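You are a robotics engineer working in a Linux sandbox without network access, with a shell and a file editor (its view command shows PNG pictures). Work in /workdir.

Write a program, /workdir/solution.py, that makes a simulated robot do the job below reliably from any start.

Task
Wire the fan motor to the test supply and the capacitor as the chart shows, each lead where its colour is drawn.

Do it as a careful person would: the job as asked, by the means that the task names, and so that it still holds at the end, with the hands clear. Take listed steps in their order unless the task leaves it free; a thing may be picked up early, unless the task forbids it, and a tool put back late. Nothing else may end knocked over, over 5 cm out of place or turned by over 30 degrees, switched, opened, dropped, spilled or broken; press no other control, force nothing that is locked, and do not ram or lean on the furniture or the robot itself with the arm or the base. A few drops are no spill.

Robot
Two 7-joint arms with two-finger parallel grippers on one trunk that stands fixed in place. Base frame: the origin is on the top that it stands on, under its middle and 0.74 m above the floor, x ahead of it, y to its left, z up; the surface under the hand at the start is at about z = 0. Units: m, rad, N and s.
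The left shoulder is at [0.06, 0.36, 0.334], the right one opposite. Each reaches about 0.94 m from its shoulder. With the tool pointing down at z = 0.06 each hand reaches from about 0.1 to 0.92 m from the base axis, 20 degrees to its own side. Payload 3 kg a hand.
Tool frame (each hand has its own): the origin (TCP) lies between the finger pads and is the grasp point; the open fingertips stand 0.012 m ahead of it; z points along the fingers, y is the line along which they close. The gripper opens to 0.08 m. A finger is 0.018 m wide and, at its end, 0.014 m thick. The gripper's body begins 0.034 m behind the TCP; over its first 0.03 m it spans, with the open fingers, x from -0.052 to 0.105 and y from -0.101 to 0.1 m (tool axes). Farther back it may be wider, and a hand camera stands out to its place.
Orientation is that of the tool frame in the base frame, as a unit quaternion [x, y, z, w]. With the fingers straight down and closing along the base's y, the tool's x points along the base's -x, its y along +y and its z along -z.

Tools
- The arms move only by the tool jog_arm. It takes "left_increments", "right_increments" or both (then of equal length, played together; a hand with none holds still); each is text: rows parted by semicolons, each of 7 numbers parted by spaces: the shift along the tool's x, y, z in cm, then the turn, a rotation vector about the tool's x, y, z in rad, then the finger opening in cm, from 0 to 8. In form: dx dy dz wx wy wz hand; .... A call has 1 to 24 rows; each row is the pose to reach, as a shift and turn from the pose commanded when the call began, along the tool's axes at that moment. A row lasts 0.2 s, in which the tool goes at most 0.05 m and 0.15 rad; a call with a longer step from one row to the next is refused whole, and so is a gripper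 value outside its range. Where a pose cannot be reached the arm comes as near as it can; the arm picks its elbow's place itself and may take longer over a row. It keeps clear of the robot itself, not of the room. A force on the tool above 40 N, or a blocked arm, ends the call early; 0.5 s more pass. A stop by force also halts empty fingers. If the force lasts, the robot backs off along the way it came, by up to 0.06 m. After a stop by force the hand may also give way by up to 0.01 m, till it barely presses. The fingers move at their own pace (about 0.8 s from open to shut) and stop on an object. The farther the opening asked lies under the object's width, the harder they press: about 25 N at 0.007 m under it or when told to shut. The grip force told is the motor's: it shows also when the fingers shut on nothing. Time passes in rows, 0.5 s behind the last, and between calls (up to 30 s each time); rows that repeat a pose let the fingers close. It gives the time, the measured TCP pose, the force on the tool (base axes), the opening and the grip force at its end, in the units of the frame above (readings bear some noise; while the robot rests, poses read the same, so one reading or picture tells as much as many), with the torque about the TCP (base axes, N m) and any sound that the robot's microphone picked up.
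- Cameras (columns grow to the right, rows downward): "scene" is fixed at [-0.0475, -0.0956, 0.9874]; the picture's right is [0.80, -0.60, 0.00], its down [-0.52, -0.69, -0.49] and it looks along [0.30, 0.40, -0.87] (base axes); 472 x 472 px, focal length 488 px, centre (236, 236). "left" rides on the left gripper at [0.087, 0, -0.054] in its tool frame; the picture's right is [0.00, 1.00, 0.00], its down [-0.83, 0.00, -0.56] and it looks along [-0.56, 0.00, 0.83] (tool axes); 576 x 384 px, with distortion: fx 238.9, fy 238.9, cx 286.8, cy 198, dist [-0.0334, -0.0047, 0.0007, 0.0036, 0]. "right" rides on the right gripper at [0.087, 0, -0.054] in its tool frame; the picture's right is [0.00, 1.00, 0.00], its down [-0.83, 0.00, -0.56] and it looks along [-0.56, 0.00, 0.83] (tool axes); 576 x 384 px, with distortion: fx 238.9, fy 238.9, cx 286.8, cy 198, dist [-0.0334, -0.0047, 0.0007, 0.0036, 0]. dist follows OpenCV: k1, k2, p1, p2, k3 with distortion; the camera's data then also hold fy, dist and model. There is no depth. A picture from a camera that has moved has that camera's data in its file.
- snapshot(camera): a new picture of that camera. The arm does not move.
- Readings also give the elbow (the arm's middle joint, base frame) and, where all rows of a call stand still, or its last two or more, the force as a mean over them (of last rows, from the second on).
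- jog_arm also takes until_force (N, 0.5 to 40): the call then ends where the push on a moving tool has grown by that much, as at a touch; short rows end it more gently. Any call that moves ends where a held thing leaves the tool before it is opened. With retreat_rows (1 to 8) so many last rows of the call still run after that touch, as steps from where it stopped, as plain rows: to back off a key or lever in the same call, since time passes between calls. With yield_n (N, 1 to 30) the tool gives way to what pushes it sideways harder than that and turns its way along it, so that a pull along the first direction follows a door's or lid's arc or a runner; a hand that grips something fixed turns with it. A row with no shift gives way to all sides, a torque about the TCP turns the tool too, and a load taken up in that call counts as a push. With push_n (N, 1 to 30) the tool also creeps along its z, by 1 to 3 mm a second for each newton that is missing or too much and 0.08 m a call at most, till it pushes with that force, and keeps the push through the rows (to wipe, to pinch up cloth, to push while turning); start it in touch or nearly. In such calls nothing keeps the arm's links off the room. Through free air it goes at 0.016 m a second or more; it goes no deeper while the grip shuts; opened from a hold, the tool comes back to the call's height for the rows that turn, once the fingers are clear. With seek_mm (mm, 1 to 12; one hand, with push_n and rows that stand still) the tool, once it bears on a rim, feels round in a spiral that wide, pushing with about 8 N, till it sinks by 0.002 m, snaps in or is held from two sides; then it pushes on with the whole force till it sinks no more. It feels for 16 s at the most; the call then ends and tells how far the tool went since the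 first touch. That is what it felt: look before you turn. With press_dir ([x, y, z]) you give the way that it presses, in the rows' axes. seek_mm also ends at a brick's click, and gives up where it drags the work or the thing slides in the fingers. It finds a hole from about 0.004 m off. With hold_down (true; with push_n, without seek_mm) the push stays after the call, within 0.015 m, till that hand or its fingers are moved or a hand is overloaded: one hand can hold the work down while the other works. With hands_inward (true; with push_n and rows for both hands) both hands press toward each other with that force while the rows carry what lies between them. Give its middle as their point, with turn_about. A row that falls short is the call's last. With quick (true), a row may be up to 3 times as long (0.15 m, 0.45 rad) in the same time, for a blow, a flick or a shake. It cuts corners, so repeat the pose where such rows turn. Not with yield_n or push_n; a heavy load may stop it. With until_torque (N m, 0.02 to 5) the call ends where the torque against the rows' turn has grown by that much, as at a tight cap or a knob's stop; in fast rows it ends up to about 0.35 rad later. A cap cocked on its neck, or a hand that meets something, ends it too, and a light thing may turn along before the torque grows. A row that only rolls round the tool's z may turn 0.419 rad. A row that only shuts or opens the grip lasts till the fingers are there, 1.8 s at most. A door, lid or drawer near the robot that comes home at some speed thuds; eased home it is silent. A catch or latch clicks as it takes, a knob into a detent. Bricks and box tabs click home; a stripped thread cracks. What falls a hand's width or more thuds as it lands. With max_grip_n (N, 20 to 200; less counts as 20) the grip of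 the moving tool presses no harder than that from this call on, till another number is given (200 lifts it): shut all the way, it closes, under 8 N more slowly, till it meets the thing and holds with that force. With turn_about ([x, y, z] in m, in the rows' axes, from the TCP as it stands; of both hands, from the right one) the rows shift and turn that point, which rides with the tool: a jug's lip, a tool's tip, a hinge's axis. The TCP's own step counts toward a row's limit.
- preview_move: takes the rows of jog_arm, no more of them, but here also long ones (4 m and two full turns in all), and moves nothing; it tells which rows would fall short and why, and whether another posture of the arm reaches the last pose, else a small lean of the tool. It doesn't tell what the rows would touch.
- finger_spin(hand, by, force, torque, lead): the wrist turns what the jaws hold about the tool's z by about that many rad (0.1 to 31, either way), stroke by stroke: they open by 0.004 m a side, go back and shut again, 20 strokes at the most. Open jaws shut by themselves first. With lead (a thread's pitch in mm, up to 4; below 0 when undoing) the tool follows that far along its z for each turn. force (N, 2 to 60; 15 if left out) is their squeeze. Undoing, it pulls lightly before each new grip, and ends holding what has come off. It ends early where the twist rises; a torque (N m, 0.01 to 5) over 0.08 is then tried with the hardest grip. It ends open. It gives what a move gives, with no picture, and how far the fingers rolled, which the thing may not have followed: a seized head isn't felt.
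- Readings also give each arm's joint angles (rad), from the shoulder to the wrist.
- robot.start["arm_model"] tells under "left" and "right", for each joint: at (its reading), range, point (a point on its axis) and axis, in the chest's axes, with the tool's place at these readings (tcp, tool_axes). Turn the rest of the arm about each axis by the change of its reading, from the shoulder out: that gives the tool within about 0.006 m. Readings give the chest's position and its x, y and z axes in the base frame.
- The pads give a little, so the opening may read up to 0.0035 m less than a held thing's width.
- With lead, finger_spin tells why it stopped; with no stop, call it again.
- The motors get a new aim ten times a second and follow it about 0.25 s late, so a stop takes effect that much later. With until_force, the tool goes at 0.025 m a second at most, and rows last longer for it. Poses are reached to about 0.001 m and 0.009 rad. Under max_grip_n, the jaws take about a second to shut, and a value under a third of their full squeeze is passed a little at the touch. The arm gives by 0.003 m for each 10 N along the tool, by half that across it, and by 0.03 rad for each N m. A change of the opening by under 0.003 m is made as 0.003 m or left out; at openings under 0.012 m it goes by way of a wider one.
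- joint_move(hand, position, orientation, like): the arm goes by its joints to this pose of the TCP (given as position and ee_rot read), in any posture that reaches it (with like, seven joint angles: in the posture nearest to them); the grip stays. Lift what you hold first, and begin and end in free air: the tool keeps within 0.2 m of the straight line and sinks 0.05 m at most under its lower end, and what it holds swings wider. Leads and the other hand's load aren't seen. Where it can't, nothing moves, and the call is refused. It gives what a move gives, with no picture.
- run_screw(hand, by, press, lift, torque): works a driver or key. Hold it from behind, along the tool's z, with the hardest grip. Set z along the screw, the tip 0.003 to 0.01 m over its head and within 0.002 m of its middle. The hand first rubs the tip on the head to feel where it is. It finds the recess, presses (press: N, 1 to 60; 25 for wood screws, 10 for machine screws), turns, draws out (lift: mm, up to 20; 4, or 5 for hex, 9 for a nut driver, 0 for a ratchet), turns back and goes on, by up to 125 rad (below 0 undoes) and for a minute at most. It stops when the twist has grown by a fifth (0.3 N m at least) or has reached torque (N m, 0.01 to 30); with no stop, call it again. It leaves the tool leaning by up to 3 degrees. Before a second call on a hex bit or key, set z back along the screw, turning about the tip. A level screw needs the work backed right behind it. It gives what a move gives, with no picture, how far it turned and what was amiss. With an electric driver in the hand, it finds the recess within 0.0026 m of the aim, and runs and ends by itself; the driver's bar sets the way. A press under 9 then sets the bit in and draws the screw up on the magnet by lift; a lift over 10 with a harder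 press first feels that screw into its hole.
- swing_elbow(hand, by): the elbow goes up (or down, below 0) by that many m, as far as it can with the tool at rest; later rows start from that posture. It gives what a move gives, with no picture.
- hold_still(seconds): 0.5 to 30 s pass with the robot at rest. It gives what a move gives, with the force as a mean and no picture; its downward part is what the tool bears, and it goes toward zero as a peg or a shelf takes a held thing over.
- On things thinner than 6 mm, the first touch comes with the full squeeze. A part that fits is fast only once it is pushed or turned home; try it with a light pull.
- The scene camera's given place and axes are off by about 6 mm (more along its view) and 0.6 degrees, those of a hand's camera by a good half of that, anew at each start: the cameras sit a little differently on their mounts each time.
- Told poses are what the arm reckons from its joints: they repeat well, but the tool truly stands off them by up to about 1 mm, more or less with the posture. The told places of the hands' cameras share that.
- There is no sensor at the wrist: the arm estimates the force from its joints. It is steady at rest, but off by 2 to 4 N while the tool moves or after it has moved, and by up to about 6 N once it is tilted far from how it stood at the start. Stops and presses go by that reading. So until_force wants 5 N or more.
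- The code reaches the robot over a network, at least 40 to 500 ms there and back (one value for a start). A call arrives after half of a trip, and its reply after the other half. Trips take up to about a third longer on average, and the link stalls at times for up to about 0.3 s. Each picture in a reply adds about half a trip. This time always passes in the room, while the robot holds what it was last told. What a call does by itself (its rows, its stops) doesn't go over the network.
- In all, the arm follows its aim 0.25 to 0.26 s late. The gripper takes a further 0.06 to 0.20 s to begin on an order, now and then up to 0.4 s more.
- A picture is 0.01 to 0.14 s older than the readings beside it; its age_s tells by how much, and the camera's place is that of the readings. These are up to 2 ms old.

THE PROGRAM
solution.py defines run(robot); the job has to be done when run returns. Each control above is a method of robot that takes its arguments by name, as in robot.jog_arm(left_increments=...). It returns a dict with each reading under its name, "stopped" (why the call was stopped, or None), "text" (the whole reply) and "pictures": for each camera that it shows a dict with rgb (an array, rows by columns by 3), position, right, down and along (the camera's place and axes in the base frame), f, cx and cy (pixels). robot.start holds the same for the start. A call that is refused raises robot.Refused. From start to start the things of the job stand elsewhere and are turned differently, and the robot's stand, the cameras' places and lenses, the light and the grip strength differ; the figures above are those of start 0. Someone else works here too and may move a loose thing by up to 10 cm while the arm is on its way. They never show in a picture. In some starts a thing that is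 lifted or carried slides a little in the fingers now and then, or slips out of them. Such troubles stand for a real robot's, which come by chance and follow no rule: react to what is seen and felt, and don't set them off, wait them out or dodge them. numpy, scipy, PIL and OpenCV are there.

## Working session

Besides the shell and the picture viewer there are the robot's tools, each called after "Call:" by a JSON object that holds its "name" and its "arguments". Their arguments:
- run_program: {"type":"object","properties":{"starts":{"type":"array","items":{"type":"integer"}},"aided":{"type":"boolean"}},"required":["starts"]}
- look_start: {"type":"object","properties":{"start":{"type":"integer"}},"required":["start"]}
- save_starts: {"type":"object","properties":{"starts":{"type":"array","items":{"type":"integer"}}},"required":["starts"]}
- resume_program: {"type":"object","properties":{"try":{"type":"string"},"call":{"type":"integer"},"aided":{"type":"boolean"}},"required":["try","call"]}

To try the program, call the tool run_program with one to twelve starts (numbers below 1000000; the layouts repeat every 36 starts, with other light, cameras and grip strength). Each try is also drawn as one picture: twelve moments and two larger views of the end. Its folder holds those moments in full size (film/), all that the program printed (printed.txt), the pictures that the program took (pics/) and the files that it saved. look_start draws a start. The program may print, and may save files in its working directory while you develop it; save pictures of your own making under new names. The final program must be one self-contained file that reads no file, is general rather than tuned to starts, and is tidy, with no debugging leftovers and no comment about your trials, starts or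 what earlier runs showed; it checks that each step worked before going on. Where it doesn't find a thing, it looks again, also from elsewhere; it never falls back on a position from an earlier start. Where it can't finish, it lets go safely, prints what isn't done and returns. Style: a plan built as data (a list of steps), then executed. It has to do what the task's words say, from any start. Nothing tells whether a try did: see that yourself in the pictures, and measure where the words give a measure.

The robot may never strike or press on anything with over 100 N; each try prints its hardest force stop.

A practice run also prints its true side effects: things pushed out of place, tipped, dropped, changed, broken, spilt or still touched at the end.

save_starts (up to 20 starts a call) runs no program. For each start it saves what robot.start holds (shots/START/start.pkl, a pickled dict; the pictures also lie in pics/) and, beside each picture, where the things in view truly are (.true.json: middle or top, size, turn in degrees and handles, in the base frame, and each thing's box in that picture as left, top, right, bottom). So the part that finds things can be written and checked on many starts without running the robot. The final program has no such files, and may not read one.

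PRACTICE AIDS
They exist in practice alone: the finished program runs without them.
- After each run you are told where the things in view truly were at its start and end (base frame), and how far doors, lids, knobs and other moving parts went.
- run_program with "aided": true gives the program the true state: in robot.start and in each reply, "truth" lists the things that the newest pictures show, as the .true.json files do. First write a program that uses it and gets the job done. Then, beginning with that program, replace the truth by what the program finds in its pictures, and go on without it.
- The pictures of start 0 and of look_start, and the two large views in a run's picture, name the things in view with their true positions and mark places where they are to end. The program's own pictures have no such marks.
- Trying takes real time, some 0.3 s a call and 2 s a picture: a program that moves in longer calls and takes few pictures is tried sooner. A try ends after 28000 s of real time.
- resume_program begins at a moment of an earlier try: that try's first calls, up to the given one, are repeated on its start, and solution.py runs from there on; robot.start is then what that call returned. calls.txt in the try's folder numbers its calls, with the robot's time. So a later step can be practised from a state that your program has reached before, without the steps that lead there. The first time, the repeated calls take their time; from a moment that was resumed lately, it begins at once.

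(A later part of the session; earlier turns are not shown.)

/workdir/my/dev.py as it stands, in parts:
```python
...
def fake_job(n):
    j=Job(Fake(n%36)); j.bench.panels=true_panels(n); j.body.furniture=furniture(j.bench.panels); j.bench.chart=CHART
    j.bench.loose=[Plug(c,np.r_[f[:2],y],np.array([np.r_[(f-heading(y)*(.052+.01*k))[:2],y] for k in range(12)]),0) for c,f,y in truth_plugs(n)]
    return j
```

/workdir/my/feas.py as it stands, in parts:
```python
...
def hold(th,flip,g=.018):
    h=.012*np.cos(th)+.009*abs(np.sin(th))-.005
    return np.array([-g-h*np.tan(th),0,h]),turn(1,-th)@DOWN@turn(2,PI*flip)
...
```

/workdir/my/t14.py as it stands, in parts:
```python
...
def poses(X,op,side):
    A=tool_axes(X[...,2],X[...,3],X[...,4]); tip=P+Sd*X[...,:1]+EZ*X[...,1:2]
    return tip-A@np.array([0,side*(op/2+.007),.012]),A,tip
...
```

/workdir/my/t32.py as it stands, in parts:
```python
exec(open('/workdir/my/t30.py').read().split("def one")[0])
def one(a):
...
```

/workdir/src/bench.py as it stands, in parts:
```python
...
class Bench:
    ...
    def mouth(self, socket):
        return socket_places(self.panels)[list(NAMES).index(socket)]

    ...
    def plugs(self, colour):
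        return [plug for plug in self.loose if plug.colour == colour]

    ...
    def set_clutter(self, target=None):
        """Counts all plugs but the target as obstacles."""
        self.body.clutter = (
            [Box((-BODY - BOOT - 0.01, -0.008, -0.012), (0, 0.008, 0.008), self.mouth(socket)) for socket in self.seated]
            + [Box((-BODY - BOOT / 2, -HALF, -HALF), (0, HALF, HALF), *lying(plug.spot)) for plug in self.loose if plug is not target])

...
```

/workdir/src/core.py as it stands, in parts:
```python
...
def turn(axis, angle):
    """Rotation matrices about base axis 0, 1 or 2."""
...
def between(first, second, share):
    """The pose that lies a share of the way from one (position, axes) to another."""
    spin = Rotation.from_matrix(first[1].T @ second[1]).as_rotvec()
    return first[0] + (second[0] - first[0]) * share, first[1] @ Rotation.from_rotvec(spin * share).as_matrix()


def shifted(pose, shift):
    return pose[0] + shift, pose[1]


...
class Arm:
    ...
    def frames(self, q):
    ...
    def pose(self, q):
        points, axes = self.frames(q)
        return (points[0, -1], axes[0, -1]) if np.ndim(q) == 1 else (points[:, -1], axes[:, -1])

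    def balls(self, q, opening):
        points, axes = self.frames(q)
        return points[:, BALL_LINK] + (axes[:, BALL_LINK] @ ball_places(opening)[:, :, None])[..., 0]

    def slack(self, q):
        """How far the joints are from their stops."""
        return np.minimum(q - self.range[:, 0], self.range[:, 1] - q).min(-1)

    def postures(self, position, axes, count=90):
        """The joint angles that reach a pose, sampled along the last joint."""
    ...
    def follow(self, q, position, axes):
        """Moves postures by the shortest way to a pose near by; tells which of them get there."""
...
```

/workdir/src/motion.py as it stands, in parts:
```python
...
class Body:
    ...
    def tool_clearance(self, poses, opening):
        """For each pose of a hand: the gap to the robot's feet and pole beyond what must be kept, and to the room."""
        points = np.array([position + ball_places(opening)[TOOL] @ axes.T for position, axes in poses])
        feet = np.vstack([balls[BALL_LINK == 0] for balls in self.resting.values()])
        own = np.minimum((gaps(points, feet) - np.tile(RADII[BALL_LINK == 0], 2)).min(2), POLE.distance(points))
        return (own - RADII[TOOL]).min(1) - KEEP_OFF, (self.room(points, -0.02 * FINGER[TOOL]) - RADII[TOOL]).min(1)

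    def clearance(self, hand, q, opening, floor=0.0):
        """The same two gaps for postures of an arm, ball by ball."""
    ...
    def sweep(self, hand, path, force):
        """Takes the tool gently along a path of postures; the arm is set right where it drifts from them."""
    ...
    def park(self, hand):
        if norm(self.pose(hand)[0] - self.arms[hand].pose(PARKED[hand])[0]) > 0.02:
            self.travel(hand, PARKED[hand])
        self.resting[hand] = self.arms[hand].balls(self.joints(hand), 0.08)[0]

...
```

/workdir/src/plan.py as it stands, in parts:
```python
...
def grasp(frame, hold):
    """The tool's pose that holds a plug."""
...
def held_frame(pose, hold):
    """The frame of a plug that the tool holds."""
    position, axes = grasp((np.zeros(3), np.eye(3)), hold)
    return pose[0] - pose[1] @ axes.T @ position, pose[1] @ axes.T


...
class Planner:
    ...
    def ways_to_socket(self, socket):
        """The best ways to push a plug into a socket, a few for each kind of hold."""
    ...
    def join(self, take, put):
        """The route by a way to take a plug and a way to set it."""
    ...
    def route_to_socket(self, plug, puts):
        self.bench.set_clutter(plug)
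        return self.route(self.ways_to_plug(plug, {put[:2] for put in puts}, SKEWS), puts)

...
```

```bash
cd /workdir; cat > my/lg.sh <<'E'
#!/bin/bash
# compact log
for d in /workdir/runs/$1*; do echo "== $d"; grep -v "DBG   route\|DBG sweep.*None$\|DBG refused\|swing off\|^panels" $d/log.txt | grep -v "${3:-DBG note\|inhand\|DBG aim}" | sed 's/DBG //;s/stopped in row//;s/(left hand): the force on the tool//;s/the commanded.*//;s/  */ /g' | cut -c1-${2:-130}; done
E
bash my/lg.sh 037_start8 140 "DBG note"
```

```text
== /workdir/runs/037_start8
GO yellow(0.198,0.103,121) l1/20 -> socket cost 7.4 t 71 snap 8
aim [ 1.4 -0. -0.9] 1.02
 grip inhand [2. 0. 1.1] tilt 90 w 0.0119 t 96.0
 before inhand [3.4 0.5 0.6] tilt 90 w 0.0119 t 159.2
seek LINK [-8. 0.2 0.7] False [-3.7, -3.9, -0.8] : it sank and bears again, or is held from
push LINK [-2.8 0.3 1. ] True [-1.0, -2.4, -0.6] : the force on the tool changed by as much
GO yellow(0.224,0.138,-63) r0/-20 skew -> (0.145,0.135,-130) cost 4.8 t 186 snap 10
aim [ 1.2 -0.9 0. ] 0.99
 grip inhand [2.2 0.3 0.1] tilt 91 w 0.0119 t 216.7
GO yellow(0.155,0.127,-90) l0/10 -> socket cost 9.2 t 230 snap 12
aim [-0.3 0.9 0.9] 0.84
 grip inhand [ 2.3 -0. 0.3] tilt 90 w 0.0122 t 255.0
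 before inhand [ 2.1 -0.1 0.3] tilt 90 w 0.0119 t 279.2
seek FEED [-3.9 0.3 0.2] False [-2.2, -0.2, -0.5] : it sank and bears again, or is held from
push FEED [-0.6 0.4 0.4] True [-3.8, 0.7, -2.7] : the force on the tool changed by as much
GO blue(0.379,0.123,95) l1/6 -> socket cost 9.8 t 299 snap 14
aim [ 0.1 -1.6 1.7] 0.94
 grip inhand [ 2.3 -0.5 0.4] tilt 90 w 0.0119 t 317.8
sweep False [-0.3 0. 0.52 -0.08 -0.22 -0.1 0.42] [0.24 0.423 0.101] 10 changed by as much as was asked; 
the left hand was held up on its way
GO blue(0.379,0.125,94) l1/6 -> socket cost 13.5 t 450 snap 18
aim [ 0.2 -2.2 0. ] 0.97
 grip inhand [ 2.4 -0.2 0.6] tilt 84 w 0.0122 t 465.4
sweep False [-0.29 0.03 0.5 -0.07 -0.15 -0.09 0.33] [0.242 0.422 0.102] 10 changed by as much as was asked; 
the left hand was held up on its way
GO blue(0.380,0.124,86) l1/6 -> socket cost 17.7 t 570 snap 20
aim [-0.7 2.1 -0.4] 0.97
 grip inhand [ 3.4 -0.2 1.6] tilt 82 w 0.0122 t 587.2
sweep False [-0.28 0. 0.43 -0.05 -0.17 -0.08 0.31] [0.232 0.424 0.096] 11 changed by as much as was asked; 
sweep False [ 0.07 -0.29 -0.79 0.02 -0.25 0.1 -0.37] [0.232 0.424 0.096] 1 (left hand): the arm was blocked (arm near the robot's body); 
the left hand was held up on its way
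GO blue(0.204,0.102,-80) l0/-40 -> (0.170,0.110,-60) cost 1.2 t 674 snap 23
aim [0.6 1.1 1.3] 0.89
 grip inhand [1.9 1.4 0.6] tilt 90 w 0.0122 t 695.1
GO blue(0.169,0.107,-72) l1/0 -> (0.145,0.135,30) cost 3.3 t 720 snap 27
aim [-0.5 1.7 -0.4] 1.01
 grip inhand [2.6 0.5 0.5] tilt 90 w 0.0119 t 740.9
GO blue(0.160,0.128,-6) l0/0 -> (0.120,0.135,30) cost 6.3 t 774 snap 31
aim [-0.7 1. 0.8] 1.0
 grip inhand [ 1.7 -0.4 0.5] tilt 90 w 0.0119 t 796.5
GO blue(0.138,0.131,-4) l0/0 -> (0.195,0.110,60) cost 3.3 t 814 snap 34
aim [-0.3 1.1 0.4] 0.98
 grip inhand [ 1.5 -0.8 0.4] tilt 90 w 0.0122 t 831.7
GO blue(0.224,0.114,20) l0/0 -> (0.270,0.060,30) cost 3.0 t 860 snap 38
aim [-0.9 -2. -2.6] 0.89
 grip inhand [ 2.2 -0.6 0.8] tilt 90 w 0.0119 t 886.5
GO blue(0.226,0.345,62) r0/15 cable16 -> (0.445,0.135,60) cost 17.7 t 913 snap 42
aim [-0. 0. -0.] 0.0
the blue lead is not where it was
GO blue(0.273,0.055,3) l1/6 -> socket cost 22.2 t 947 snap 45
aim [0. 2. 0.4] 0.98
 grip inhand [ 2.2 -0. 0.3] tilt 90 w 0.0122 t 967.0
sweep False [-0.31 0.02 0.49 -0.06 -0.13 -0.09 0.29] [0.241 0.422 0.101] 10 changed by as much as was asked; 
the left hand was held up on its way
GO blue(0.191,-0.020,-133) r1/20 -> socket cost 5.1 t 1093 snap 48
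aim [3.8 2.7 4.2] 0.8
 grip inhand [ 5.2 -0.1 2.5] tilt 97 w 0.0122 t 1119.1
 before inhand [ 4.1 -0.1 2.2] tilt 97 w 0.0119 t 1147.5
seek OUT [-14.7 1.2 -4.3] False [-2.0, 0.3, 0.2] ): it sank and bears again, or is held fro
push OUT [-12.9 0.6 -3.5] False [0.5, 0.3, 1.5] d): the force on the tool changed by as mu
the plug did not snap into OUT
GO blue(0.199,-0.025,-98) l0/10 -> socket cost 4.7 t 1214 snap 52
aim [ 0.5 -2.8 0.4] 0.62
 grip inhand [-3.2 1. 2.7] tilt 90 w 0.0168 t 1234.0
width 0.0168
width 0.0168
the fingers do not hold the blue lead
GO blue(0.202,-0.025,-95) l0/10 skew -> socket cost 6.2 t 1248 snap 54
aim [ 1.7 -1.8 -1.7] 0.38
the blue lead is not where it was
GO blue(0.202,-0.024,-96) l0/10 skew -> socket cost 6.8 t 1271 snap 57
aim [-1.4 -2.5 1.3] 0.61
 grip inhand [1.7 0.8 2.9] tilt 90 w 0.0162 t 1292.5
width 0.0162
width 0.0162
the fingers do not hold the blue lead
GO blue(0.200,-0.026,-100) r0/31 -> socket cost 7.9 t 1308 snap 59
aim [-4. -5.5 -9.4] 0.51
 grip inhand [-6.9 -0.1 1.9] tilt 90 w 0.0162 t 1334.9
width 0.0162
width 0.0162
the fingers do not hold the blue lead
GO blue(0.201,-0.026,-100) r1/6 -> socket cost 6.4 t 1352 snap 61
aim [0. 5.5 0. ] 0.73
 grip inhand [ 6.2 -0.6 2.7] tilt 90 w 0.0165 t 1377.7
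width 0.0165
width 0.0165
the fingers do not hold the blue lead
GO blue(0.201,-0.026,-99) r1/35 -> socket cost 8.7 t 1399 snap 63
aim [-0.3 3.1 -0.9] 0.81
 grip inhand [ 3.3 -0.4 2. ] tilt 90 w 0.0168 t 1422.0
width 0.0168
width 0.0168
the fingers do not hold the blue lead
GO blue(0.201,-0.026,-97) r1/6 skew -> socket cost 8.2 t 1439 snap 65
aim [-0.8 4.7 -0.9] 0.72
 grip inhand [10.6 0. 2.7] tilt 90 w 0.0162 t 1465.1
width 0.0162
width 0.0162
the fingers do not hold the blue lead
GO blue(0.213,-0.031,-71) r0/18 skew -> socket cost 8.0 t 1481 snap 67
aim [ 5.8 -3.3 -1.7] 0.34
the blue lead is not where it was
GO blue(0.212,-0.031,-70) l0/10 -> socket cost 8.2 t 1532 snap 70
aim [ 1.2 -3.4 0. ] 0.41
the blue lead is not where it was
GO black(0.122,0.624,-118) l1/20 -> socket cost 3.5 t 1565 snap 72
aim [0.4 3.1 2.6] 1.05
 grip inhand [1.9 0.7 0.8] tilt 90 w 0.0119 t 1579.7
 before inhand [2.6 0.4 0.6] tilt 90 w 0.0119 t 1630.5
seek COMMON [-6.9 -0.4 0.1] False [-2.6, -1.0, -0.3] : it sank and bears again, or is held from
push COMMON [-2.3 -0.3 0.1] True [-0.9, -1.9, -0.8] : the force on the tool changed by as much
GO black(0.170,0.822,74) l1/35 -> socket cost 1.5 t 1659 snap 75
aim [-0.3 1.1 -1.7] 1.01
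 grip inhand [ 1.4 0.2 -0.1] tilt 90 w 0.0119 t 1671.0
 before inhand [ 1.3 0.2 -0.6] tilt 90 w 0.0119 t 1686.5
seek NEUTRAL [-6.1 0.5 0.7] False [-2.3, -2.9, -0.9] : it sank and bears again, or is held from
push NEUTRAL [-1. 0.7 0.8] True [-3.6, -1.9, -1.4] : the force on the tool changed by as much
GO red(0.311,0.774,-89) l0/10 -> socket cost 4.5 t 1706 snap 77
aim [0.2 0.1 1.7] 0.9
 grip inhand [-0.3 1.1 1. ] tilt 90 w 0.0119 t 1718.3
 before inhand [ 0.5 0.1 -0. ] tilt 90 w 0.0119 t 1764.3
seek MAIN [-5.9 0.4 0.9] False [-4.1, -1.7, -1.3] : it sank and bears again, or is held from
push MAIN [-1.2 0.2 1. ] True [-1.8, -1.0, -0.5] : the force on the tool changed by as much
GO red(0.169,0.765,71) l1/35 -> socket cost 2.1 t 1782 snap 79
aim [ 1.1 1.3 -2.6] 1.02
 grip inhand [ 1.1 -0.1 0. ] tilt 90 w 0.0122 t 1803.0
 before inhand [ 0.7 -0.2 0.5] tilt 90 w 0.0122 t 1814.4
seek LIVE [-0.8 0.1 0.1] True [-1.2, -2.3, -0.4] : it sank and bears again, or is held from
push LIVE [0.2 0.2 0.5] True [-25.8, -3.9, -1.6] 
end 1836.2 ['COMMON', np.str_('FEED'), 'LINK', np.str_('LIVE'), 'MAIN', np.str_('NEUTRAL')]
```

```bash
cd /workdir && cat my/sn.py; python my/sn.py 037_start8 3 1 0.7 9 10 11 12 13 14; bash my/lg.sh 037_start5 120 | head -60
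```

```text
import sys,pickle,numpy as np,cv2,glob
# usage: sn.py run cols scale gamma n n n  -> my/z.png from snapNN.pkl
r=glob.glob('/workdir/runs/'+sys.argv[1]+'*')[0]; cols=int(sys.argv[2]); sc=float(sys.argv[3]); g=float(sys.argv[4])
ims=[]
for n in sys.argv[5:]:
    s=pickle.load(open(f'{r}/snap{int(n):02d}.pkl','rb'))
    im=(255*(np.asarray(s['pic']['rgb'])/255.)**g).astype(np.uint8)[...,::-1]
    im=cv2.resize(im,None,fx=sc,fy=sc,interpolation=cv2.INTER_CUBIC).copy()
    cv2.putText(im,f"{n} t{s['state']['time_s']:.0f}",(5,18),0,.6,(0,255,255),2); ims.append(im)
while len(ims)%cols: ims.append(0*ims[0])
cv2.imwrite('/workdir/my/z.png',np.vstack([np.hstack(ims[i:i+cols]) for i in range(0,len(ims),cols)]))
== /workdir/runs/037_start5
GO yellow(0.139,0.221,112) l0/10 -> socket cost 10.8 t 68 snap 8
sweep False [ 0.49 0.08 0.26 0.08 -0.17 -0.08 0.58] [0.249 0.387 0.099] 3 changed by as much as was asked; 
sweep False [-0.2 -0.28 -0.42 0.05 -0.35 -0.09 -0.65] [0.249 0.387 0.099] 1 changed by as much as was asked; 
the left hand was held up on its way
KNOCK stopped passed its limit at 60 N (the readings are from [0.2491, 0.3839, 0.0986] [0.4947, -0.3591, 0.5957]
the left arm was stopped: stopped passed its limit at 60 N (the readings are from after the stop); 
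sweep False [ 0.12 -0.08 0.03 -0.03 0.1 -0.03 0.01] [0.249 0.383 0.099] 1 changed by as much as was asked; 
the left hand was held up on its way
GO yellow(0.207,0.094,-70) l1/20 skew -> socket cost 10.9 t 250 snap 11
seek LINK [-14.7 -0.3 -2.9] False [-1.4, -0.3, 0.1] : it sank and bears again, or is held from
push LINK [-4.9 0.3 -1.1] True [-1.2, 0.6, 3.6] ): the force on the tool changed by as muc
GO yellow(0.133,0.135,-109) l0/0 -> (0.170,0.135,-130) cost 3.6 t 365 snap 13
GO yellow(0.166,0.143,-131) r1/20 -> socket cost 6.6 t 400 snap 15
seek FEED [-9.3 -0.1 0.6] False [-0.1, 0.1, -0.7] ): it sank and bears again, or is held fro
push FEED [-8.7 -0.3 0.5] False [-0.2, 1.0, -2.1] d): the force on the tool changed by as mu
the plug did not snap into FEED
GO yellow(0.182,0.165,-100) r0/-20 -> (0.145,0.160,-160) cost 5.0 t 475 snap 17
there is no way to take the yellow lead to FEED
GO yellow(0.151,0.166,-110) r1/-15 -> (0.145,0.135,-130) cost 2.8 t 531 snap 20
GO yellow(0.160,0.161,-112) r1/20 skew -> socket cost 12.9 t 565 snap 22
seek FEED [-11.9 0. 0.7] False [-0.7, 0.8, 0.0] ): it sank and bears again, or is held fro
push FEED [-10.6 -0.2 0.9] False [0.0, 1.7, -1.4] d): the force on the tool changed by as mu
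the plug did not snap into FEED
GO yellow(0.159,0.167,-109) r0/-20 -> (0.145,0.135,-130) cost 2.7 t 626 snap 24
there is no way to take the yellow lead to FEED
there is no way to take the yellow lead to FEED
there is no way to take the yellow lead to FEED
GO blue(0.351,0.082,57) l1/6 -> socket cost 9.4 t 717 snap 29
sweep False [-0.3 0.02 0.52 -0.07 -0.19 -0.09 0.39] [0.242 0.421 0.101] 12 changed by as much as was asked; 
the left hand was held up on its way
GO blue(0.344,0.086,83) l1/6 -> socket cost 13.2 t 845 snap 32
sweep False [-0.34 0.01 0.55 -0.07 -0.19 -0.09 0.37] [0.242 0.422 0.101] 10 changed by as much as was asked; 
the left hand was held up on its way
GO blue(0.344,0.088,82) l1/6 -> socket cost 17.3 t 970 snap 35
sweep False [-0.24 0.05 0.39 -0.04 -0.05 -0.09 0.19] [0.24 0.421 0.101] 10 changed by as much as was asked; 
the left hand was held up on its way
GO blue(0.348,0.080,38) l1/6 -> socket cost 21.7 t 1093 snap 39
seek START [-22.6 -1.9 -0.3] False [-8.3, -0.2, 1.6] 
push START [-22.1 -2.5 -0.7] False [-2.3, -0.7, 1.3] : the force on the tool changed by as much
the plug did not snap into START
GO blue(0.346,0.081,37) l1/6 -> socket cost 25.4 t 1254 snap 42
sweep False [-0.31 0.03 0.49 -0.06 -0.12 -0.09 0.28] [0.242 0.422 0.101] 10 changed by as much as was asked; 
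the left hand was held up on its way
GO blue(0.346,0.083,39) l1/6 -> socket cost 29.6 t 1384 snap 45
width 0.0168
width 0.0168
the fingers do not hold the blue lead
GO blue(0.346,0.084,39) l1/6 skew -> socket cost 31.3 t 1406 snap 47
width 0.0166
width 0.0166
the fingers do not hold the blue lead
GO blue(0.348,0.092,47) l1/6 skew -> socket cost 32.7 t 1427 snap 49
sweep False [-0.22 0.04 0.33 -0.03 -0.05 -0.06 0.16] [0.234 0.425 0.095] 11 changed by as much as was asked; 
the left hand was held up on its way
GO blue(0.363,0.098,26) l1/6 skew -> socket cost 35.5 t 1563 snap 52
width 0.0168
width 0.0168
the fingers do not hold the blue lead
GO blue(0.357,0.114,35) l1/6 skew -> socket cost 35.8 t 1584 snap 54
```

View /workdir/my/z.png

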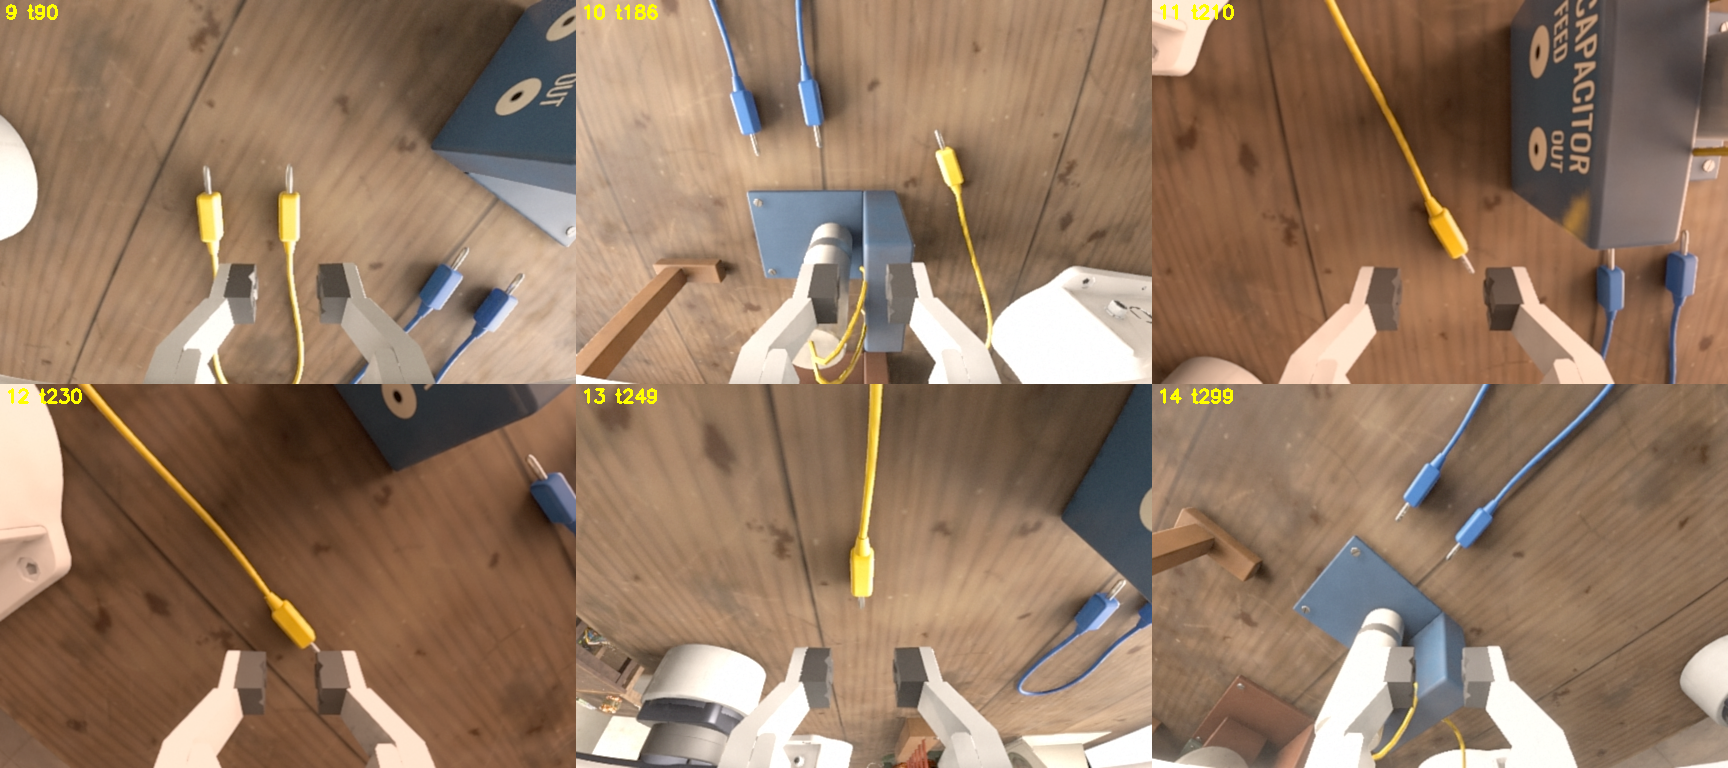

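```bash
cd /workdir && grep -n "GO blue" -A16 runs/037_start8/log.txt | sed -n 1,18p | cut -c1-120; for r in 021_start0 022_start5 022_start19 022_start8; do echo $r; grep -B12 "push START" runs/$r/log.txt | grep "GO\|push\|sweep" | tail -4 | cut -c1-110;  done; sed -n 150,156p runs/037_start8/calls.txt | cut -c1-260; ls runs/037_start8
```

```text
58:GO blue(0.379,0.123,95) l1/6  -> socket cost 9.8 t 299 snap 14
59-DBG note 15 blu(0.327,0.115,100)28 blu(0.379,0.121,97)22
60-DBG aim [ 0.1 -1.6  1.7] 0.94
61-   grip inhand [ 2.3 -0.5  0.4] tilt 90 w 0.0119 t 317.8
62-DBG sweep True [-0.02 -0.1   0.02  0.   -0.07  0.08  0.03] [0.344 0.069 0.123] None
63-DBG sweep True [ 0.08 -0.21 -0.03 -0.03 -0.14  0.17  0.1 ] [0.297 0.023 0.222] None
64-DBG sweep True [ 0.22 -0.29 -0.11 -0.04 -0.22  0.21  0.18] [ 0.249 -0.019  0.32 ] None
65-DBG sweep True [ 0.06 -0.04 -0.04 -0.   -0.04  0.03  0.04] [ 0.211 -0.02   0.365] None
66-DBG sweep True [ 0.19 -0.12 -0.16 -0.02 -0.15  0.13  0.12] [0.214 0.045 0.295] None
67-DBG sweep True [ 0.33 -0.13 -0.33  0.   -0.06  0.18 -0.01] [0.262 0.051 0.194] None
68-DBG sweep True [-0.46  0.03  0.42  0.03  0.14 -0.04 -0.17] [0.23  0.191 0.146] None
69-DBG sweep True [-0.39 -0.08  0.47 -0.04 -0.25  0.04  0.32] [0.248 0.317 0.1  ] None
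70-DBG sweep False [-0.3   0.    0.52 -0.08 -0.22 -0.1   0.42] [0.24  0.423 0.101] stopped in row 10 (left hand): the fo
71-DBG sweep True [ 0.24  0.1  -0.27  0.04  0.2  -0.05 -0.24] [0.237 0.298 0.1  ] None
72-DBG sweep True [ 0.2  -0.03 -0.17 -0.03 -0.12  0.01  0.15] [0.232 0.171 0.156] None
73-DBG sweep True [-0.67  0.04  0.71  0.06  0.41 -0.27 -0.27] [0.253 0.051 0.217] None
74-DBG sweep True [-0.24  0.09  0.2   0.02  0.16 -0.1  -0.14] [0.212 0.035 0.31 ] None
--
021_start0
022_start5
DBG sweep True [-0.1  -0.01  0.12 -0.01 -0.04  0.01  0.06] [0.2   0.219 0.1  ] None
DBG sweep True [-0.38 -0.1   0.45 -0.04 -0.25  0.04  0.32] [0.259 0.333 0.104] None
DBG sweep False [-0.41 -0.02  0.59 -0.08 -0.23 -0.08  0.4 ] [0.235 0.424 0.104] None
DBG push START [-2.7  0.1 -1.2] True : it sank and bears again, or is held from two sides; the comm
022_start19
022_start8
DBG sweep True [-1.06  0.03  1.11 -0.02 -0.16  0.02  0.21] [0.205 0.242 0.1  ] None
DBG sweep True [-0.87 -0.09  0.96 -0.04 -0.31  0.04  0.4 ] [0.24  0.336 0.096] None
DBG sweep False [-0.51 -0.02  0.73 -0.1  -0.23 -0.1   0.42] [0.247 0.425 0.11 ] None
DBG push START [ 1.1 -0.6 -0.3] True : the force on the tool passed its limit at 90 N (the readings
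150 405.9 s jog_arm
151 410.5 s jog_arm
152 412.1 s joint_move
153 416.9 s jog_arm
154 422.4 s jog_arm
155 423.9 s joint_move
156 428.5 s jog_arm
cal.json
calls.txt
film
film.png
log.txt
pics
printed.txt
snap06.pkl
snap07.pkl
snap08.pkl
snap09.pkl
snap10.pkl
snap11.pkl
snap12.pkl
snap13.pkl
snap14.pkl
snap15.pkl
snap16.pkl
snap17.pkl
snap18.pkl
snap19.pkl
snap20.pkl
snap21.pkl
snap22.pkl
snap23.pkl
snap24.pkl
snap25.pkl
snap26.pkl
snap27.pkl
snap28.pkl
snap29.pkl
snap30.pkl
snap31.pkl
snap32.pkl
snap33.pkl
snap34.pkl
snap35.pkl
snap36.pkl
snap37.pkl
snap38.pkl
snap39.pkl
snap40.pkl
snap41.pkl
snap42.pkl
snap43.pkl
snap44.pkl
snap45.pkl
snap46.pkl
snap47.pkl
snap48.pkl
snap49.pkl
snap50.pkl
snap51.pkl
snap52.pkl
snap53.pkl
snap54.pkl
snap55.pkl
snap56.pkl
snap57.pkl
snap58.pkl
snap59.pkl
snap60.pkl
snap61.pkl
snap62.pkl
snap63.pkl
snap64.pkl
snap65.pkl
snap66.pkl
snap67.pkl
snap68.pkl
snap69.pkl
snap70.pkl
snap71.pkl
snap72.pkl
snap73.pkl
snap74.pkl
snap75.pkl
snap76.pkl
snap77.pkl
snap78.pkl
snap79.pkl
snap80.pkl
solution.py
```

```bash
cd /workdir && cat > my/t33.py <<'E'
exec(open('/workdir/my/t30.py').read().split("def one")[0]); P=builtins.print
j=fake_job(8); b=j.bench; B=j.body; pl=j.planner; B.park('right'); b.seated={'LINK','FEED'}; b.loose=[p for p in b.loose if p.colour!='yellow']
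H=sorted(b.plugs('blue'),key=b.leads_the_way)[-1]; puts=pl.ways_to_socket('START')
for w in puts: P(w.hand,w.hold.flip,round(np.degrees(w.hold.pitch)),w.hold.back,np.degrees(Rotation.from_matrix(held_frame(w.poses[-1],w.hold)[1]).as_rotvec()[0]).round(),w.costs.round(1),w.postures[0].round(2))
r=pl.route_to_socket(H,puts); A=B.arms['left']
def rep(q):
    own,room=B.clearance('left',q[None],.013); i,k=own[0].argmin(),room[0].argmin(); pts=A.balls(q[None],.013)[0]
    P(q.round(2),A.pose(q)[0].round(3),'own %.3f L%d'%(own[0,i],BALL_LINK[i]),pts[i].round(2),'room %.3f L%d'%(room[0,k],BALL_LINK[k]),pts[k].round(2),'elbow',A.frames(q)[0][0,4].round(2))
for q in r.path[-12:]: rep(q)
q=r.path[-1]+[-0.3,0,.52,-.08,-.22,-.1,.42]; rep(q)
own,room=B.clearance('left',q[None],.013)
P([(BALL_LINK[i],round(own[0,i],3)) for i in np.argsort(own[0])[:6]]); P([(BALL_LINK[i],BALLS[i,1:4],round(room[0,i],3)) for i in np.argsort(room[0])[:6]])
E
python my/t33.py | sed 's/np.int64//g;s/np.float64//g;s/  */ /g'
```

```text
left 1 6 0.016 -10.0 [4.3 3.9 4.6] [-1.27 0.07 0.29 2.95 -2.47 -0.27 -1.63]
[ 1.03 -0.19 -0.66 2.88 -2.26 -0.33 -0.44] [0.235 0.143 0.164] own 0.020 L5 [0.24 0.36 0.38] room 0.052 L8 [0.23 0.24 0.18] elbow [0.11 0.38 0.66]
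[ 1.04 -0.17 -0.74 2.88 -2.37 -0.38 -0.44] [0.232 0.169 0.156] own 0.024 L5 [0.25 0.37 0.38] room 0.051 L8 [0.25 0.23 0.17] elbow [0.11 0.38 0.66]
[ 1.06 -0.13 -0.81 2.87 -2.44 -0.39 -0.46] [0.231 0.19 0.146] own 0.027 L5 [0.26 0.38 0.37] room 0.047 L8 [0.23 0.21 0.15] elbow [0.12 0.38 0.65]
[ 1.08 -0.09 -0.89 2.87 -2.49 -0.39 -0.49] [0.231 0.213 0.134] own 0.027 L5 [0.26 0.4 0.37] room 0.040 L8 [0.33 0.23 0.18] elbow [0.13 0.37 0.65]
[ 1.11 -0.04 -0.99 2.88 -2.52 -0.39 -0.54] [0.23 0.239 0.122] own 0.026 L5 [0.26 0.41 0.37] room 0.028 L8 [0.33 0.25 0.17] elbow [0.14 0.36 0.65]
[ 1.13 -0. -1.09 2.87 -2.53 -0.41 -0.61] [0.235 0.26 0.117] own 0.024 L6 [0.25 0.31 0.34] room 0.026 L8 [0.24 0.27 0.11] elbow [0.14 0.36 0.65]
[ 1.17 0.12 -1.2 2.87 -2.52 -0.4 -0.69] [0.236 0.297 0.1 ] own 0.019 L6 [0.26 0.32 0.32] room 0.021 L8 [0.23 0.28 0.1 ] elbow [0.16 0.33 0.64]
[ 1.24 0.17 -1.33 2.85 -2.51 -0.4 -0.8 ] [0.247 0.316 0.099] own 0.017 L6 [0.26 0.33 0.32] room 0.025 L8 [0.25 0.3 0.1 ] elbow [0.16 0.32 0.64]
[ 1.32 0.16 -1.54 2.83 -2.52 -0.42 -0.93] [0.267 0.345 0.109] own 0.015 L6 [0.27 0.36 0.34] room 0.034 L8 [0.26 0.26 0.16] elbow [0.15 0.33 0.65]
[ 1.42 0.08 -1.87 2.81 -2.57 -0.42 -1.09] [0.28 0.384 0.122] own 0.015 L6 [0.27 0.41 0.35] room 0.023 L8 [0.28 0.4 0.12] elbow [0.14 0.37 0.65]
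[ 1.53 -0.03 -2.25 2.84 -2.6 -0.4 -1.27] [0.257 0.417 0.115] own 0.017 L6 [0.23 0.46 0.34] room 0.015 L8 [0.26 0.43 0.11] elbow [0.12 0.42 0.65]
[ 1.62 -0.13 -2.57 2.92 -2.59 -0.22 -1.49] [0.217 0.432 0.079] own 0.008 L6 [0.19 0.47 0.3 ] room 0.020 L8 [0.22 0.44 0.07] elbow [0.11 0.47 0.64]
[ 1.32 -0.13 -2.05 2.84 -2.81 -0.32 -1.07] [0.24 0.421 0.101] own 0.001 L6 [0.22 0.47 0.32] room 0.012 L8 [0.24 0.43 0.1 ] elbow [0.11 0.45 0.64]
[((6), (0.001)), ((6), (0.005)), ((6), (0.006)), ((7), (0.03)), ((7), (0.033)), ((8), (0.033))]
[((8), array([ 0. , -0.007, 0.003]), (0.012)), ((8), array([0. , 0.007, 0.003]), (0.016)), ((8), array([ 0. , -0.012, -0.012]), (0.021)), ((8), array([ 0. , 0.012, -0.012]), (0.027)), ((8), array([ 0. , -0.014, -0.026]), (0.031)), ((8), array([ 0.006, -0.092, -0.04 ]), (0.034))]
```

```bash
cd /workdir && cat > my/t34.py <<'E'
exec(open('/workdir/my/t30.py').read().split("def one")[0]); P=builtins.print
def table(a):
    n,s,seated,park=a
    j=fake_job(n); b=j.bench; B=j.body; b.seated=set(seated); b.loose=[]; b.set_clutter(); out=[]
    for hand in HANDS:
        B.resting={h:B.arms[h].balls(np.array(park) if h=='left' else PARKED[h],.08)[0] for h in HANDS}; res=[]
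        for flip,ps in((0,(-10,0,10,18,25,31)),(1,(-10,0,6,12,20,28,35,45))):
          for p in ps:
            for roll in range(-40,41,10):
              best=None
              for back in(.012,.016,.02,.024):
                h=Hold(flip,np.radians(p),back,.004); home=grasp((b.mouth(s),turn(0,np.radians(roll))),h); bf=shifted(home,-(PIN+.004)*EX)
                own,room=B.tool_clearance([home,bf],AJAR)
                if own.min()<0 or room.min()<.001: continue
                q=B.arms[hand].postures(*bf,90)
                if not len(q): continue
                q2,ok=B.arms[hand].follow(q,*home); o,r=[np.minimum(x[:,~TOOL].min(1),y[:,~TOOL].min(1)) for x,y in zip(B.clearance(hand,q,.02),B.clearance(hand,q2,.02))]; sl=np.minimum(B.arms[hand].slack(q),B.arms[hand].slack(q2))
                sc=np.minimum(np.minimum(o,r),sl*.1)-~ok; i=sc.argmax(); tot=min(sc[i],own.min()*2,room.min()*6)
                if best is None or tot>best[0]: best=(tot,f"{hand[0]}{flip}/{p}/{roll}/{back*1000:.0f} tool {own.min()*1000:.0f},{room.min()*1000:.0f} arm {o[i]*1000:.0f},{r[i]*1000:.0f},{sl[i]:.2f}")
              if best and best[0]>0: res.append(best)
        out+=[t for _,t in sorted(res,reverse=True)[:3]]
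    return f"{n} {s} {seated} {park[:3]}\n   "+'\n   '.join(' | '.join(out[i:i+3]) for i in range(0,len(out),3))
p0=[-0.8,-0.45,0,1.9,0,1.5,0]; p1=[0,-.45,-1.2,1.9,0,1.5,0]
if __name__=='__main__':
  with Pool(2) as p:
    for o in p.imap(table,[(5,'START',[],p0),(5,'START',[],p1),(5,'START',['LINK','FEED'],p1),(5,'LINK',[],p1),(5,'LINK',['START','OUT'],p1),(5,'FEED',[],p0),(5,'FEED',['OUT'],p0),(5,'OUT',[],p0),(5,'OUT',['FEED'],p0),(2,'START',[],p1),(2,'START',['LINK'],p1),(2,'LINK',[],p1),(2,'LINK',['START'],p1)]): P(o,flush=True)
E
export OMP_NUM_THREADS=1; time python my/t34.py
```

```text
5 START [] [-0.8, -0.45, 0]
   l1/0/-10/24 tool 16,4 arm 39,55,0.20 | l1/6/-10/20 tool 15,6 arm 17,58,0.15 | l1/28/-40/12 tool 12,4 arm 23,28,0.15
   r1/0/40/20 tool 2,3 arm 3,4,0.53 | r1/6/40/12 tool 3,3 arm 4,3,0.49 | r1/0/30/20 tool 3,1 arm 1,15,0.58
5 START [] [0, -0.45, -1.2]
   l1/0/-10/24 tool 16,4 arm 39,55,0.20 | l1/6/-10/20 tool 15,6 arm 17,58,0.15 | l1/28/-40/12 tool 12,4 arm 23,28,0.15
   r1/0/20/20 tool 6,1 arm 12,45,0.40 | r1/0/30/20 tool 3,1 arm 13,12,0.28 | r1/6/20/16 tool 2,3 arm 6,52,0.41
5 START ['LINK', 'FEED'] [0, -0.45, -1.2]
   l1/0/0/24 tool 12,6 arm 29,57,0.14 | l1/6/0/12 tool 15,2 arm 27,58,0.10 | l1/0/30/20 tool 3,1 arm 10,27,0.10
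   r1/0/20/20 tool 6,1 arm 12,45,0.40 | r1/0/30/20 tool 3,1 arm 13,12,0.28 | r1/6/20/16 tool 2,3 arm 6,52,0.41
5 LINK [] [0, -0.45, -1.2]
   l0/18/-20/12 tool 18,5 arm 54,34,0.26 | l0/10/-20/24 tool 20,6 arm 61,28,0.25 | l1/20/-20/20 tool 16,7 arm 28,64,0.25
5 LINK ['START', 'OUT'] [0, -0.45, -1.2]
   l0/18/-20/12 tool 18,5 arm 54,34,0.26 | l0/10/-20/24 tool 20,6 arm 61,28,0.25 | l1/20/-20/20 tool 16,7 arm 28,64,0.25
5 FEED [] [-0.8, -0.45, 0]
   l0/10/20/24 tool 24,6 arm 47,43,0.24 | l0/10/10/20 tool 18,5 arm 36,40,0.21 | l0/18/20/12 tool 22,5 arm 20,46,0.16
   r1/28/40/16 tool 33,11 arm 46,57,0.57 | r0/25/30/12 tool 20,7 arm 61,57,0.48 | r1/35/40/12 tool 27,9 arm 38,64,0.68
5 FEED ['OUT'] [-0.8, -0.45, 0]
   l0/10/0/20 tool 10,5 arm 24,43,0.11 | l0/18/10/12 tool 17,2 arm 9,48,0.09 | l1/0/-40/20 tool 14,1 arm 11,13,0.16
   r0/10/10/16 tool 20,1 arm 7,37,0.56
5 OUT [] [-0.8, -0.45, 0]
   l0/10/10/20 tool 42,8 arm 56,48,0.30 | l0/18/10/12 tool 39,5 arm 37,56,0.26 | l1/0/40/24 tool 79,5 arm 26,49,0.26
   r0/18/30/24 tool 51,17 arm 66,65,0.67 | r1/20/30/20 tool 52,14 arm 62,65,0.75 | r1/12/30/24 tool 57,16 arm 87,59,0.78
5 OUT ['FEED'] [-0.8, -0.45, 0]
   l0/10/10/20 tool 42,7 arm 56,48,0.30 | l0/18/10/12 tool 39,5 arm 37,56,0.26 | l1/0/40/24 tool 79,5 arm 26,49,0.26
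   r0/18/30/24 tool 51,13 arm 66,65,0.67 | r1/20/30/20 tool 52,13 arm 62,65,0.75 | r1/12/30/24 tool 57,13 arm 87,59,0.78
2 START [] [0, -0.45, -1.2]
   l1/0/20/20 tool 2,1 arm 16,38,0.15 | l1/6/0/12 tool 2,2 arm 7,58,0.06 | l1/0/30/20 tool 2,1 arm 21,27,0.21
   r1/0/40/16 tool 6,1 arm 24,26,0.39 | r1/6/10/12 tool 3,1 arm 11,56,0.32 | r1/0/10/20 tool 2,2 arm 18,52,0.33
2 START ['LINK'] [0, -0.45, -1.2]
   l1/0/20/20 tool 2,1 arm 16,38,0.15 | l1/6/0/12 tool 2,2 arm 7,58,0.06 | l1/0/30/20 tool 2,1 arm 21,27,0.21
   r1/0/40/16 tool 6,1 arm 24,26,0.39 | r1/6/10/12 tool 3,1 arm 11,56,0.32 | r1/0/10/20 tool 2,2 arm 18,52,0.33
2 LINK [] [0, -0.45, -1.2]
   l1/28/-40/12 tool 7,4 arm 16,27,0.17 | l1/0/30/20 tool 2,1 arm 13,37,0.17 | l1/20/-30/24 tool 2,4 arm 13,30,0.21
   r1/0/30/20 tool 2,1 arm 13,27,0.32 | r1/0/20/24 tool 0,3 arm 12,48,0.48
2 LINK ['START'] [0, -0.45, -1.2]
   l1/28/-40/12 tool 7,4 arm 16,27,0.17 | l1/20/-30/24 tool 2,4 arm 13,30,0.21 | l1/20/-20/12 tool 6,2 arm 1,60,0.05
real	0m25.560s
user	0m47.552s
sys	0m2.184s
```

```bash
cd /workdir && cat >> my/t33.py <<'E'
P('---- min-norm drift')
path=r.path[1:]; q=path[0]
for part in np.array_split(path,-(-len(path)//5)):
    for t in part:
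        for sh in(.33,.66,1): q=A.follow(q[None],*between(A.pose(q),A.pose(t),sh))[0][0]
    d=q-part[-1]; P(d.round(2),A.pose(q)[0].round(3))
    if np.abs(d).max()>.25: q=part[-1]
for pk in([0,-.45,-1.2,1.9,0,1.5,0],[0,-.3,-1.0,1.9,0,1.5,0],PARKED['left']): rep(np.array(pk,float))
P(A.range.T)
E
python my/t33.py | sed 's/np.int64//g;s/np.float64//g;s/  */ /g' | sed -n '/----/,$p'
```

```text
---- min-norm drift
[-0.12 -0. 0.11 -0. -0.01 0. 0.01] [0.346 0.069 0.121]
[-0.26 0.01 0.26 0. 0.07 -0.01 -0.05] [0.298 0.024 0.219]
[-0.14 0.02 0.13 0. 0.05 -0.01 -0.04] [ 0.25 -0.019 0.318]
[-0.25 0.04 0.22 0.01 0.12 -0.03 -0.1 ] [ 0.212 -0.022 0.367]
[-0.27 0.06 0.26 0.02 0.19 -0.08 -0.15] [0.213 0.045 0.297]
[ 0.09 -0.02 -0.09 -0. -0.02 0.04 0.01] [0.262 0.051 0.194]
[ 0.07 -0.75 -0.44 0.39 1.33 0.93 -1.64] [0.231 0.19 0.146]
[-0.29 -0.07 0.35 -0.03 -0.18 0.03 0.23] [0.247 0.316 0.099]
[-0.35 -0.1 0.62 -0.05 -0.62 0.01 0.87] [0.217 0.432 0.079]
[ 0. -0.45 -1.2 1.9 0. 1.5 0. ] [0.204 0.831 0.456] own 0.124 L8 [0.14 0.76 0.52] room 0.084 L6 [0.12 0.89 0.69] elbow [-0.05 0.44 0.63]
[ 0. -0.3 -1. 1.9 0. 1.5 0. ] [0.307 0.785 0.46 ] own 0.124 L8 [0.24 0.72 0.53] room 0.135 L6 [0.27 0.84 0.71] elbow [0.01 0.43 0.65]
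[-0.8 -0.45 0. 1.9 0. 1.5 0. ] [0.362 0.671 0.596] own 0.124 L8 [0.29 0.6 0.64] room 0.218 L2 [0.11 0.31 0.33] elbow [0.02 0.31 0.65]
[[-2.8623 -1.7279 -2.8623 0.1047 -2.8623 -0.576 -3.6477]
 [ 2.8623 1.7279 2.8623 3.0369 2.8623 3.1241 2.0769]]
```

```bash
cd /workdir && grep -n "inhand\|seek FEED\|push FEED\|seek START\|seek LINK\|seek LIVE\|push LIVE\|^GO" runs/037_start5/log.txt | grep -B3 -A1 "seek" | cut -c1-110; grep -B8 "GO yellow(0.166,0.143" runs/037_start5/log.txt | grep route | cut -c1-120; python my/sn.py 037_start5 3 1 0.7 10 11 13 17 28 29
```

```text
53:GO yellow(0.207,0.094,-70) l1/20 skew -> socket cost 10.9 t 250 snap 11
56:   grip inhand [ 6.6 -0.5 -0. ] tilt 90 w 0.0122 t 271.8
70:   before inhand [ 6.4 -0.7  1.3] tilt 96 w 0.0122 t 333.2
71:DBG seek LINK [-14.7  -0.3  -2.9] False [-1.4, -0.3, 0.1] : it sank and bears again, or is held from
80:GO yellow(0.133,0.135,-109) l0/0  -> (0.170,0.135,-130) cost 3.6 t 365 snap 13
--
88:GO yellow(0.166,0.143,-131) r1/20  -> socket cost 6.6 t 400 snap 15
91:   grip inhand [ 2.9 -0.3  0.6] tilt 90 w 0.0122 t 425.4
97:   before inhand [2.1 0.5 0.3] tilt 90 w 0.0122 t 443.0
98:DBG seek FEED [-9.3 -0.1  0.6] False [-0.1, 0.1, -0.7] ): it sank and bears again, or is held fro
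99:DBG push FEED [-8.7 -0.3  0.5] False [-0.2, 1.0, -2.1] d): the force on the tool changed by as mu
--
144:GO yellow(0.160,0.161,-112) r1/20 skew -> socket cost 12.9 t 565 snap 22
147:   grip inhand [5.9 0.2 0.2] tilt 90 w 0.0122 t 577.6
153:   before inhand [ 5.7  0.2 -0.1] tilt 89 w 0.0122 t 595.4
154:DBG seek FEED [-11.9   0.    0.7] False [-0.7, 0.8, 0.0] ): it sank and bears again, or is held fro
155:DBG push FEED [-10.6  -0.2   0.9] False [0.0, 1.7, -1.4] d): the force on the tool changed by as mu
--
307:GO blue(0.348,0.080,38) l1/6  -> socket cost 21.7 t 1093 snap 39
310:   grip inhand [ 4.3 -0.3  2. ] tilt 75 w 0.0124 t 1110.1
320:   before inhand [4.9 0.2 8.2] tilt 101 w 0.0122 t 1166.5
321:DBG seek START [-22.6  -1.9  -0.3] False [-8.3, -0.2, 1.6] 
336:GO blue(0.346,0.081,37) l1/6  -> socket cost 25.4 t 1254 snap 42
--
512:GO red(0.163,0.771,73) l1/35  -> socket cost 1.9 t 1936 snap 68
515:   grip inhand [ 2.3 -0.  -0.3] tilt 90 w 0.0122 t 1954.9
519:   before inhand [ 1.1  0.5 -0.5] tilt 90 w 0.0122 t 1965.6
520:DBG seek LIVE [-7.5  0.2  0.8] False [-1.4, -0.8, 0.0] : it sank and bears again, or is held from
521:DBG push LIVE [-6.5  0.3  0.8] False [1.0, -3.1, 0.1] : the force on the tool changed by as much
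528:GO red(0.164,0.771,72) l0/31  -> socket cost 2.2 t 1990 snap 70
531:   grip inhand [0.2 0.2 0.2] tilt 90 w 0.0122 t 2006.4
535:   before inhand [ 0.8  0.4 -0. ] tilt 90 w 0.0122 t 2016.9
536:DBG seek LIVE [-6.6 -0.2  0.7] False [-1.5, 0.5, 0.3] : it sank and bears again, or is held from
537:DBG push LIVE [-1.  -0.3  0.8] True [-2.1, 0.3, 0.4] : the force on the tool changed by as much
DBG   route yellow [0.166 0.143 3.998] right 1 20 0.016 None cost 1.5 2.5 2.3 22
```

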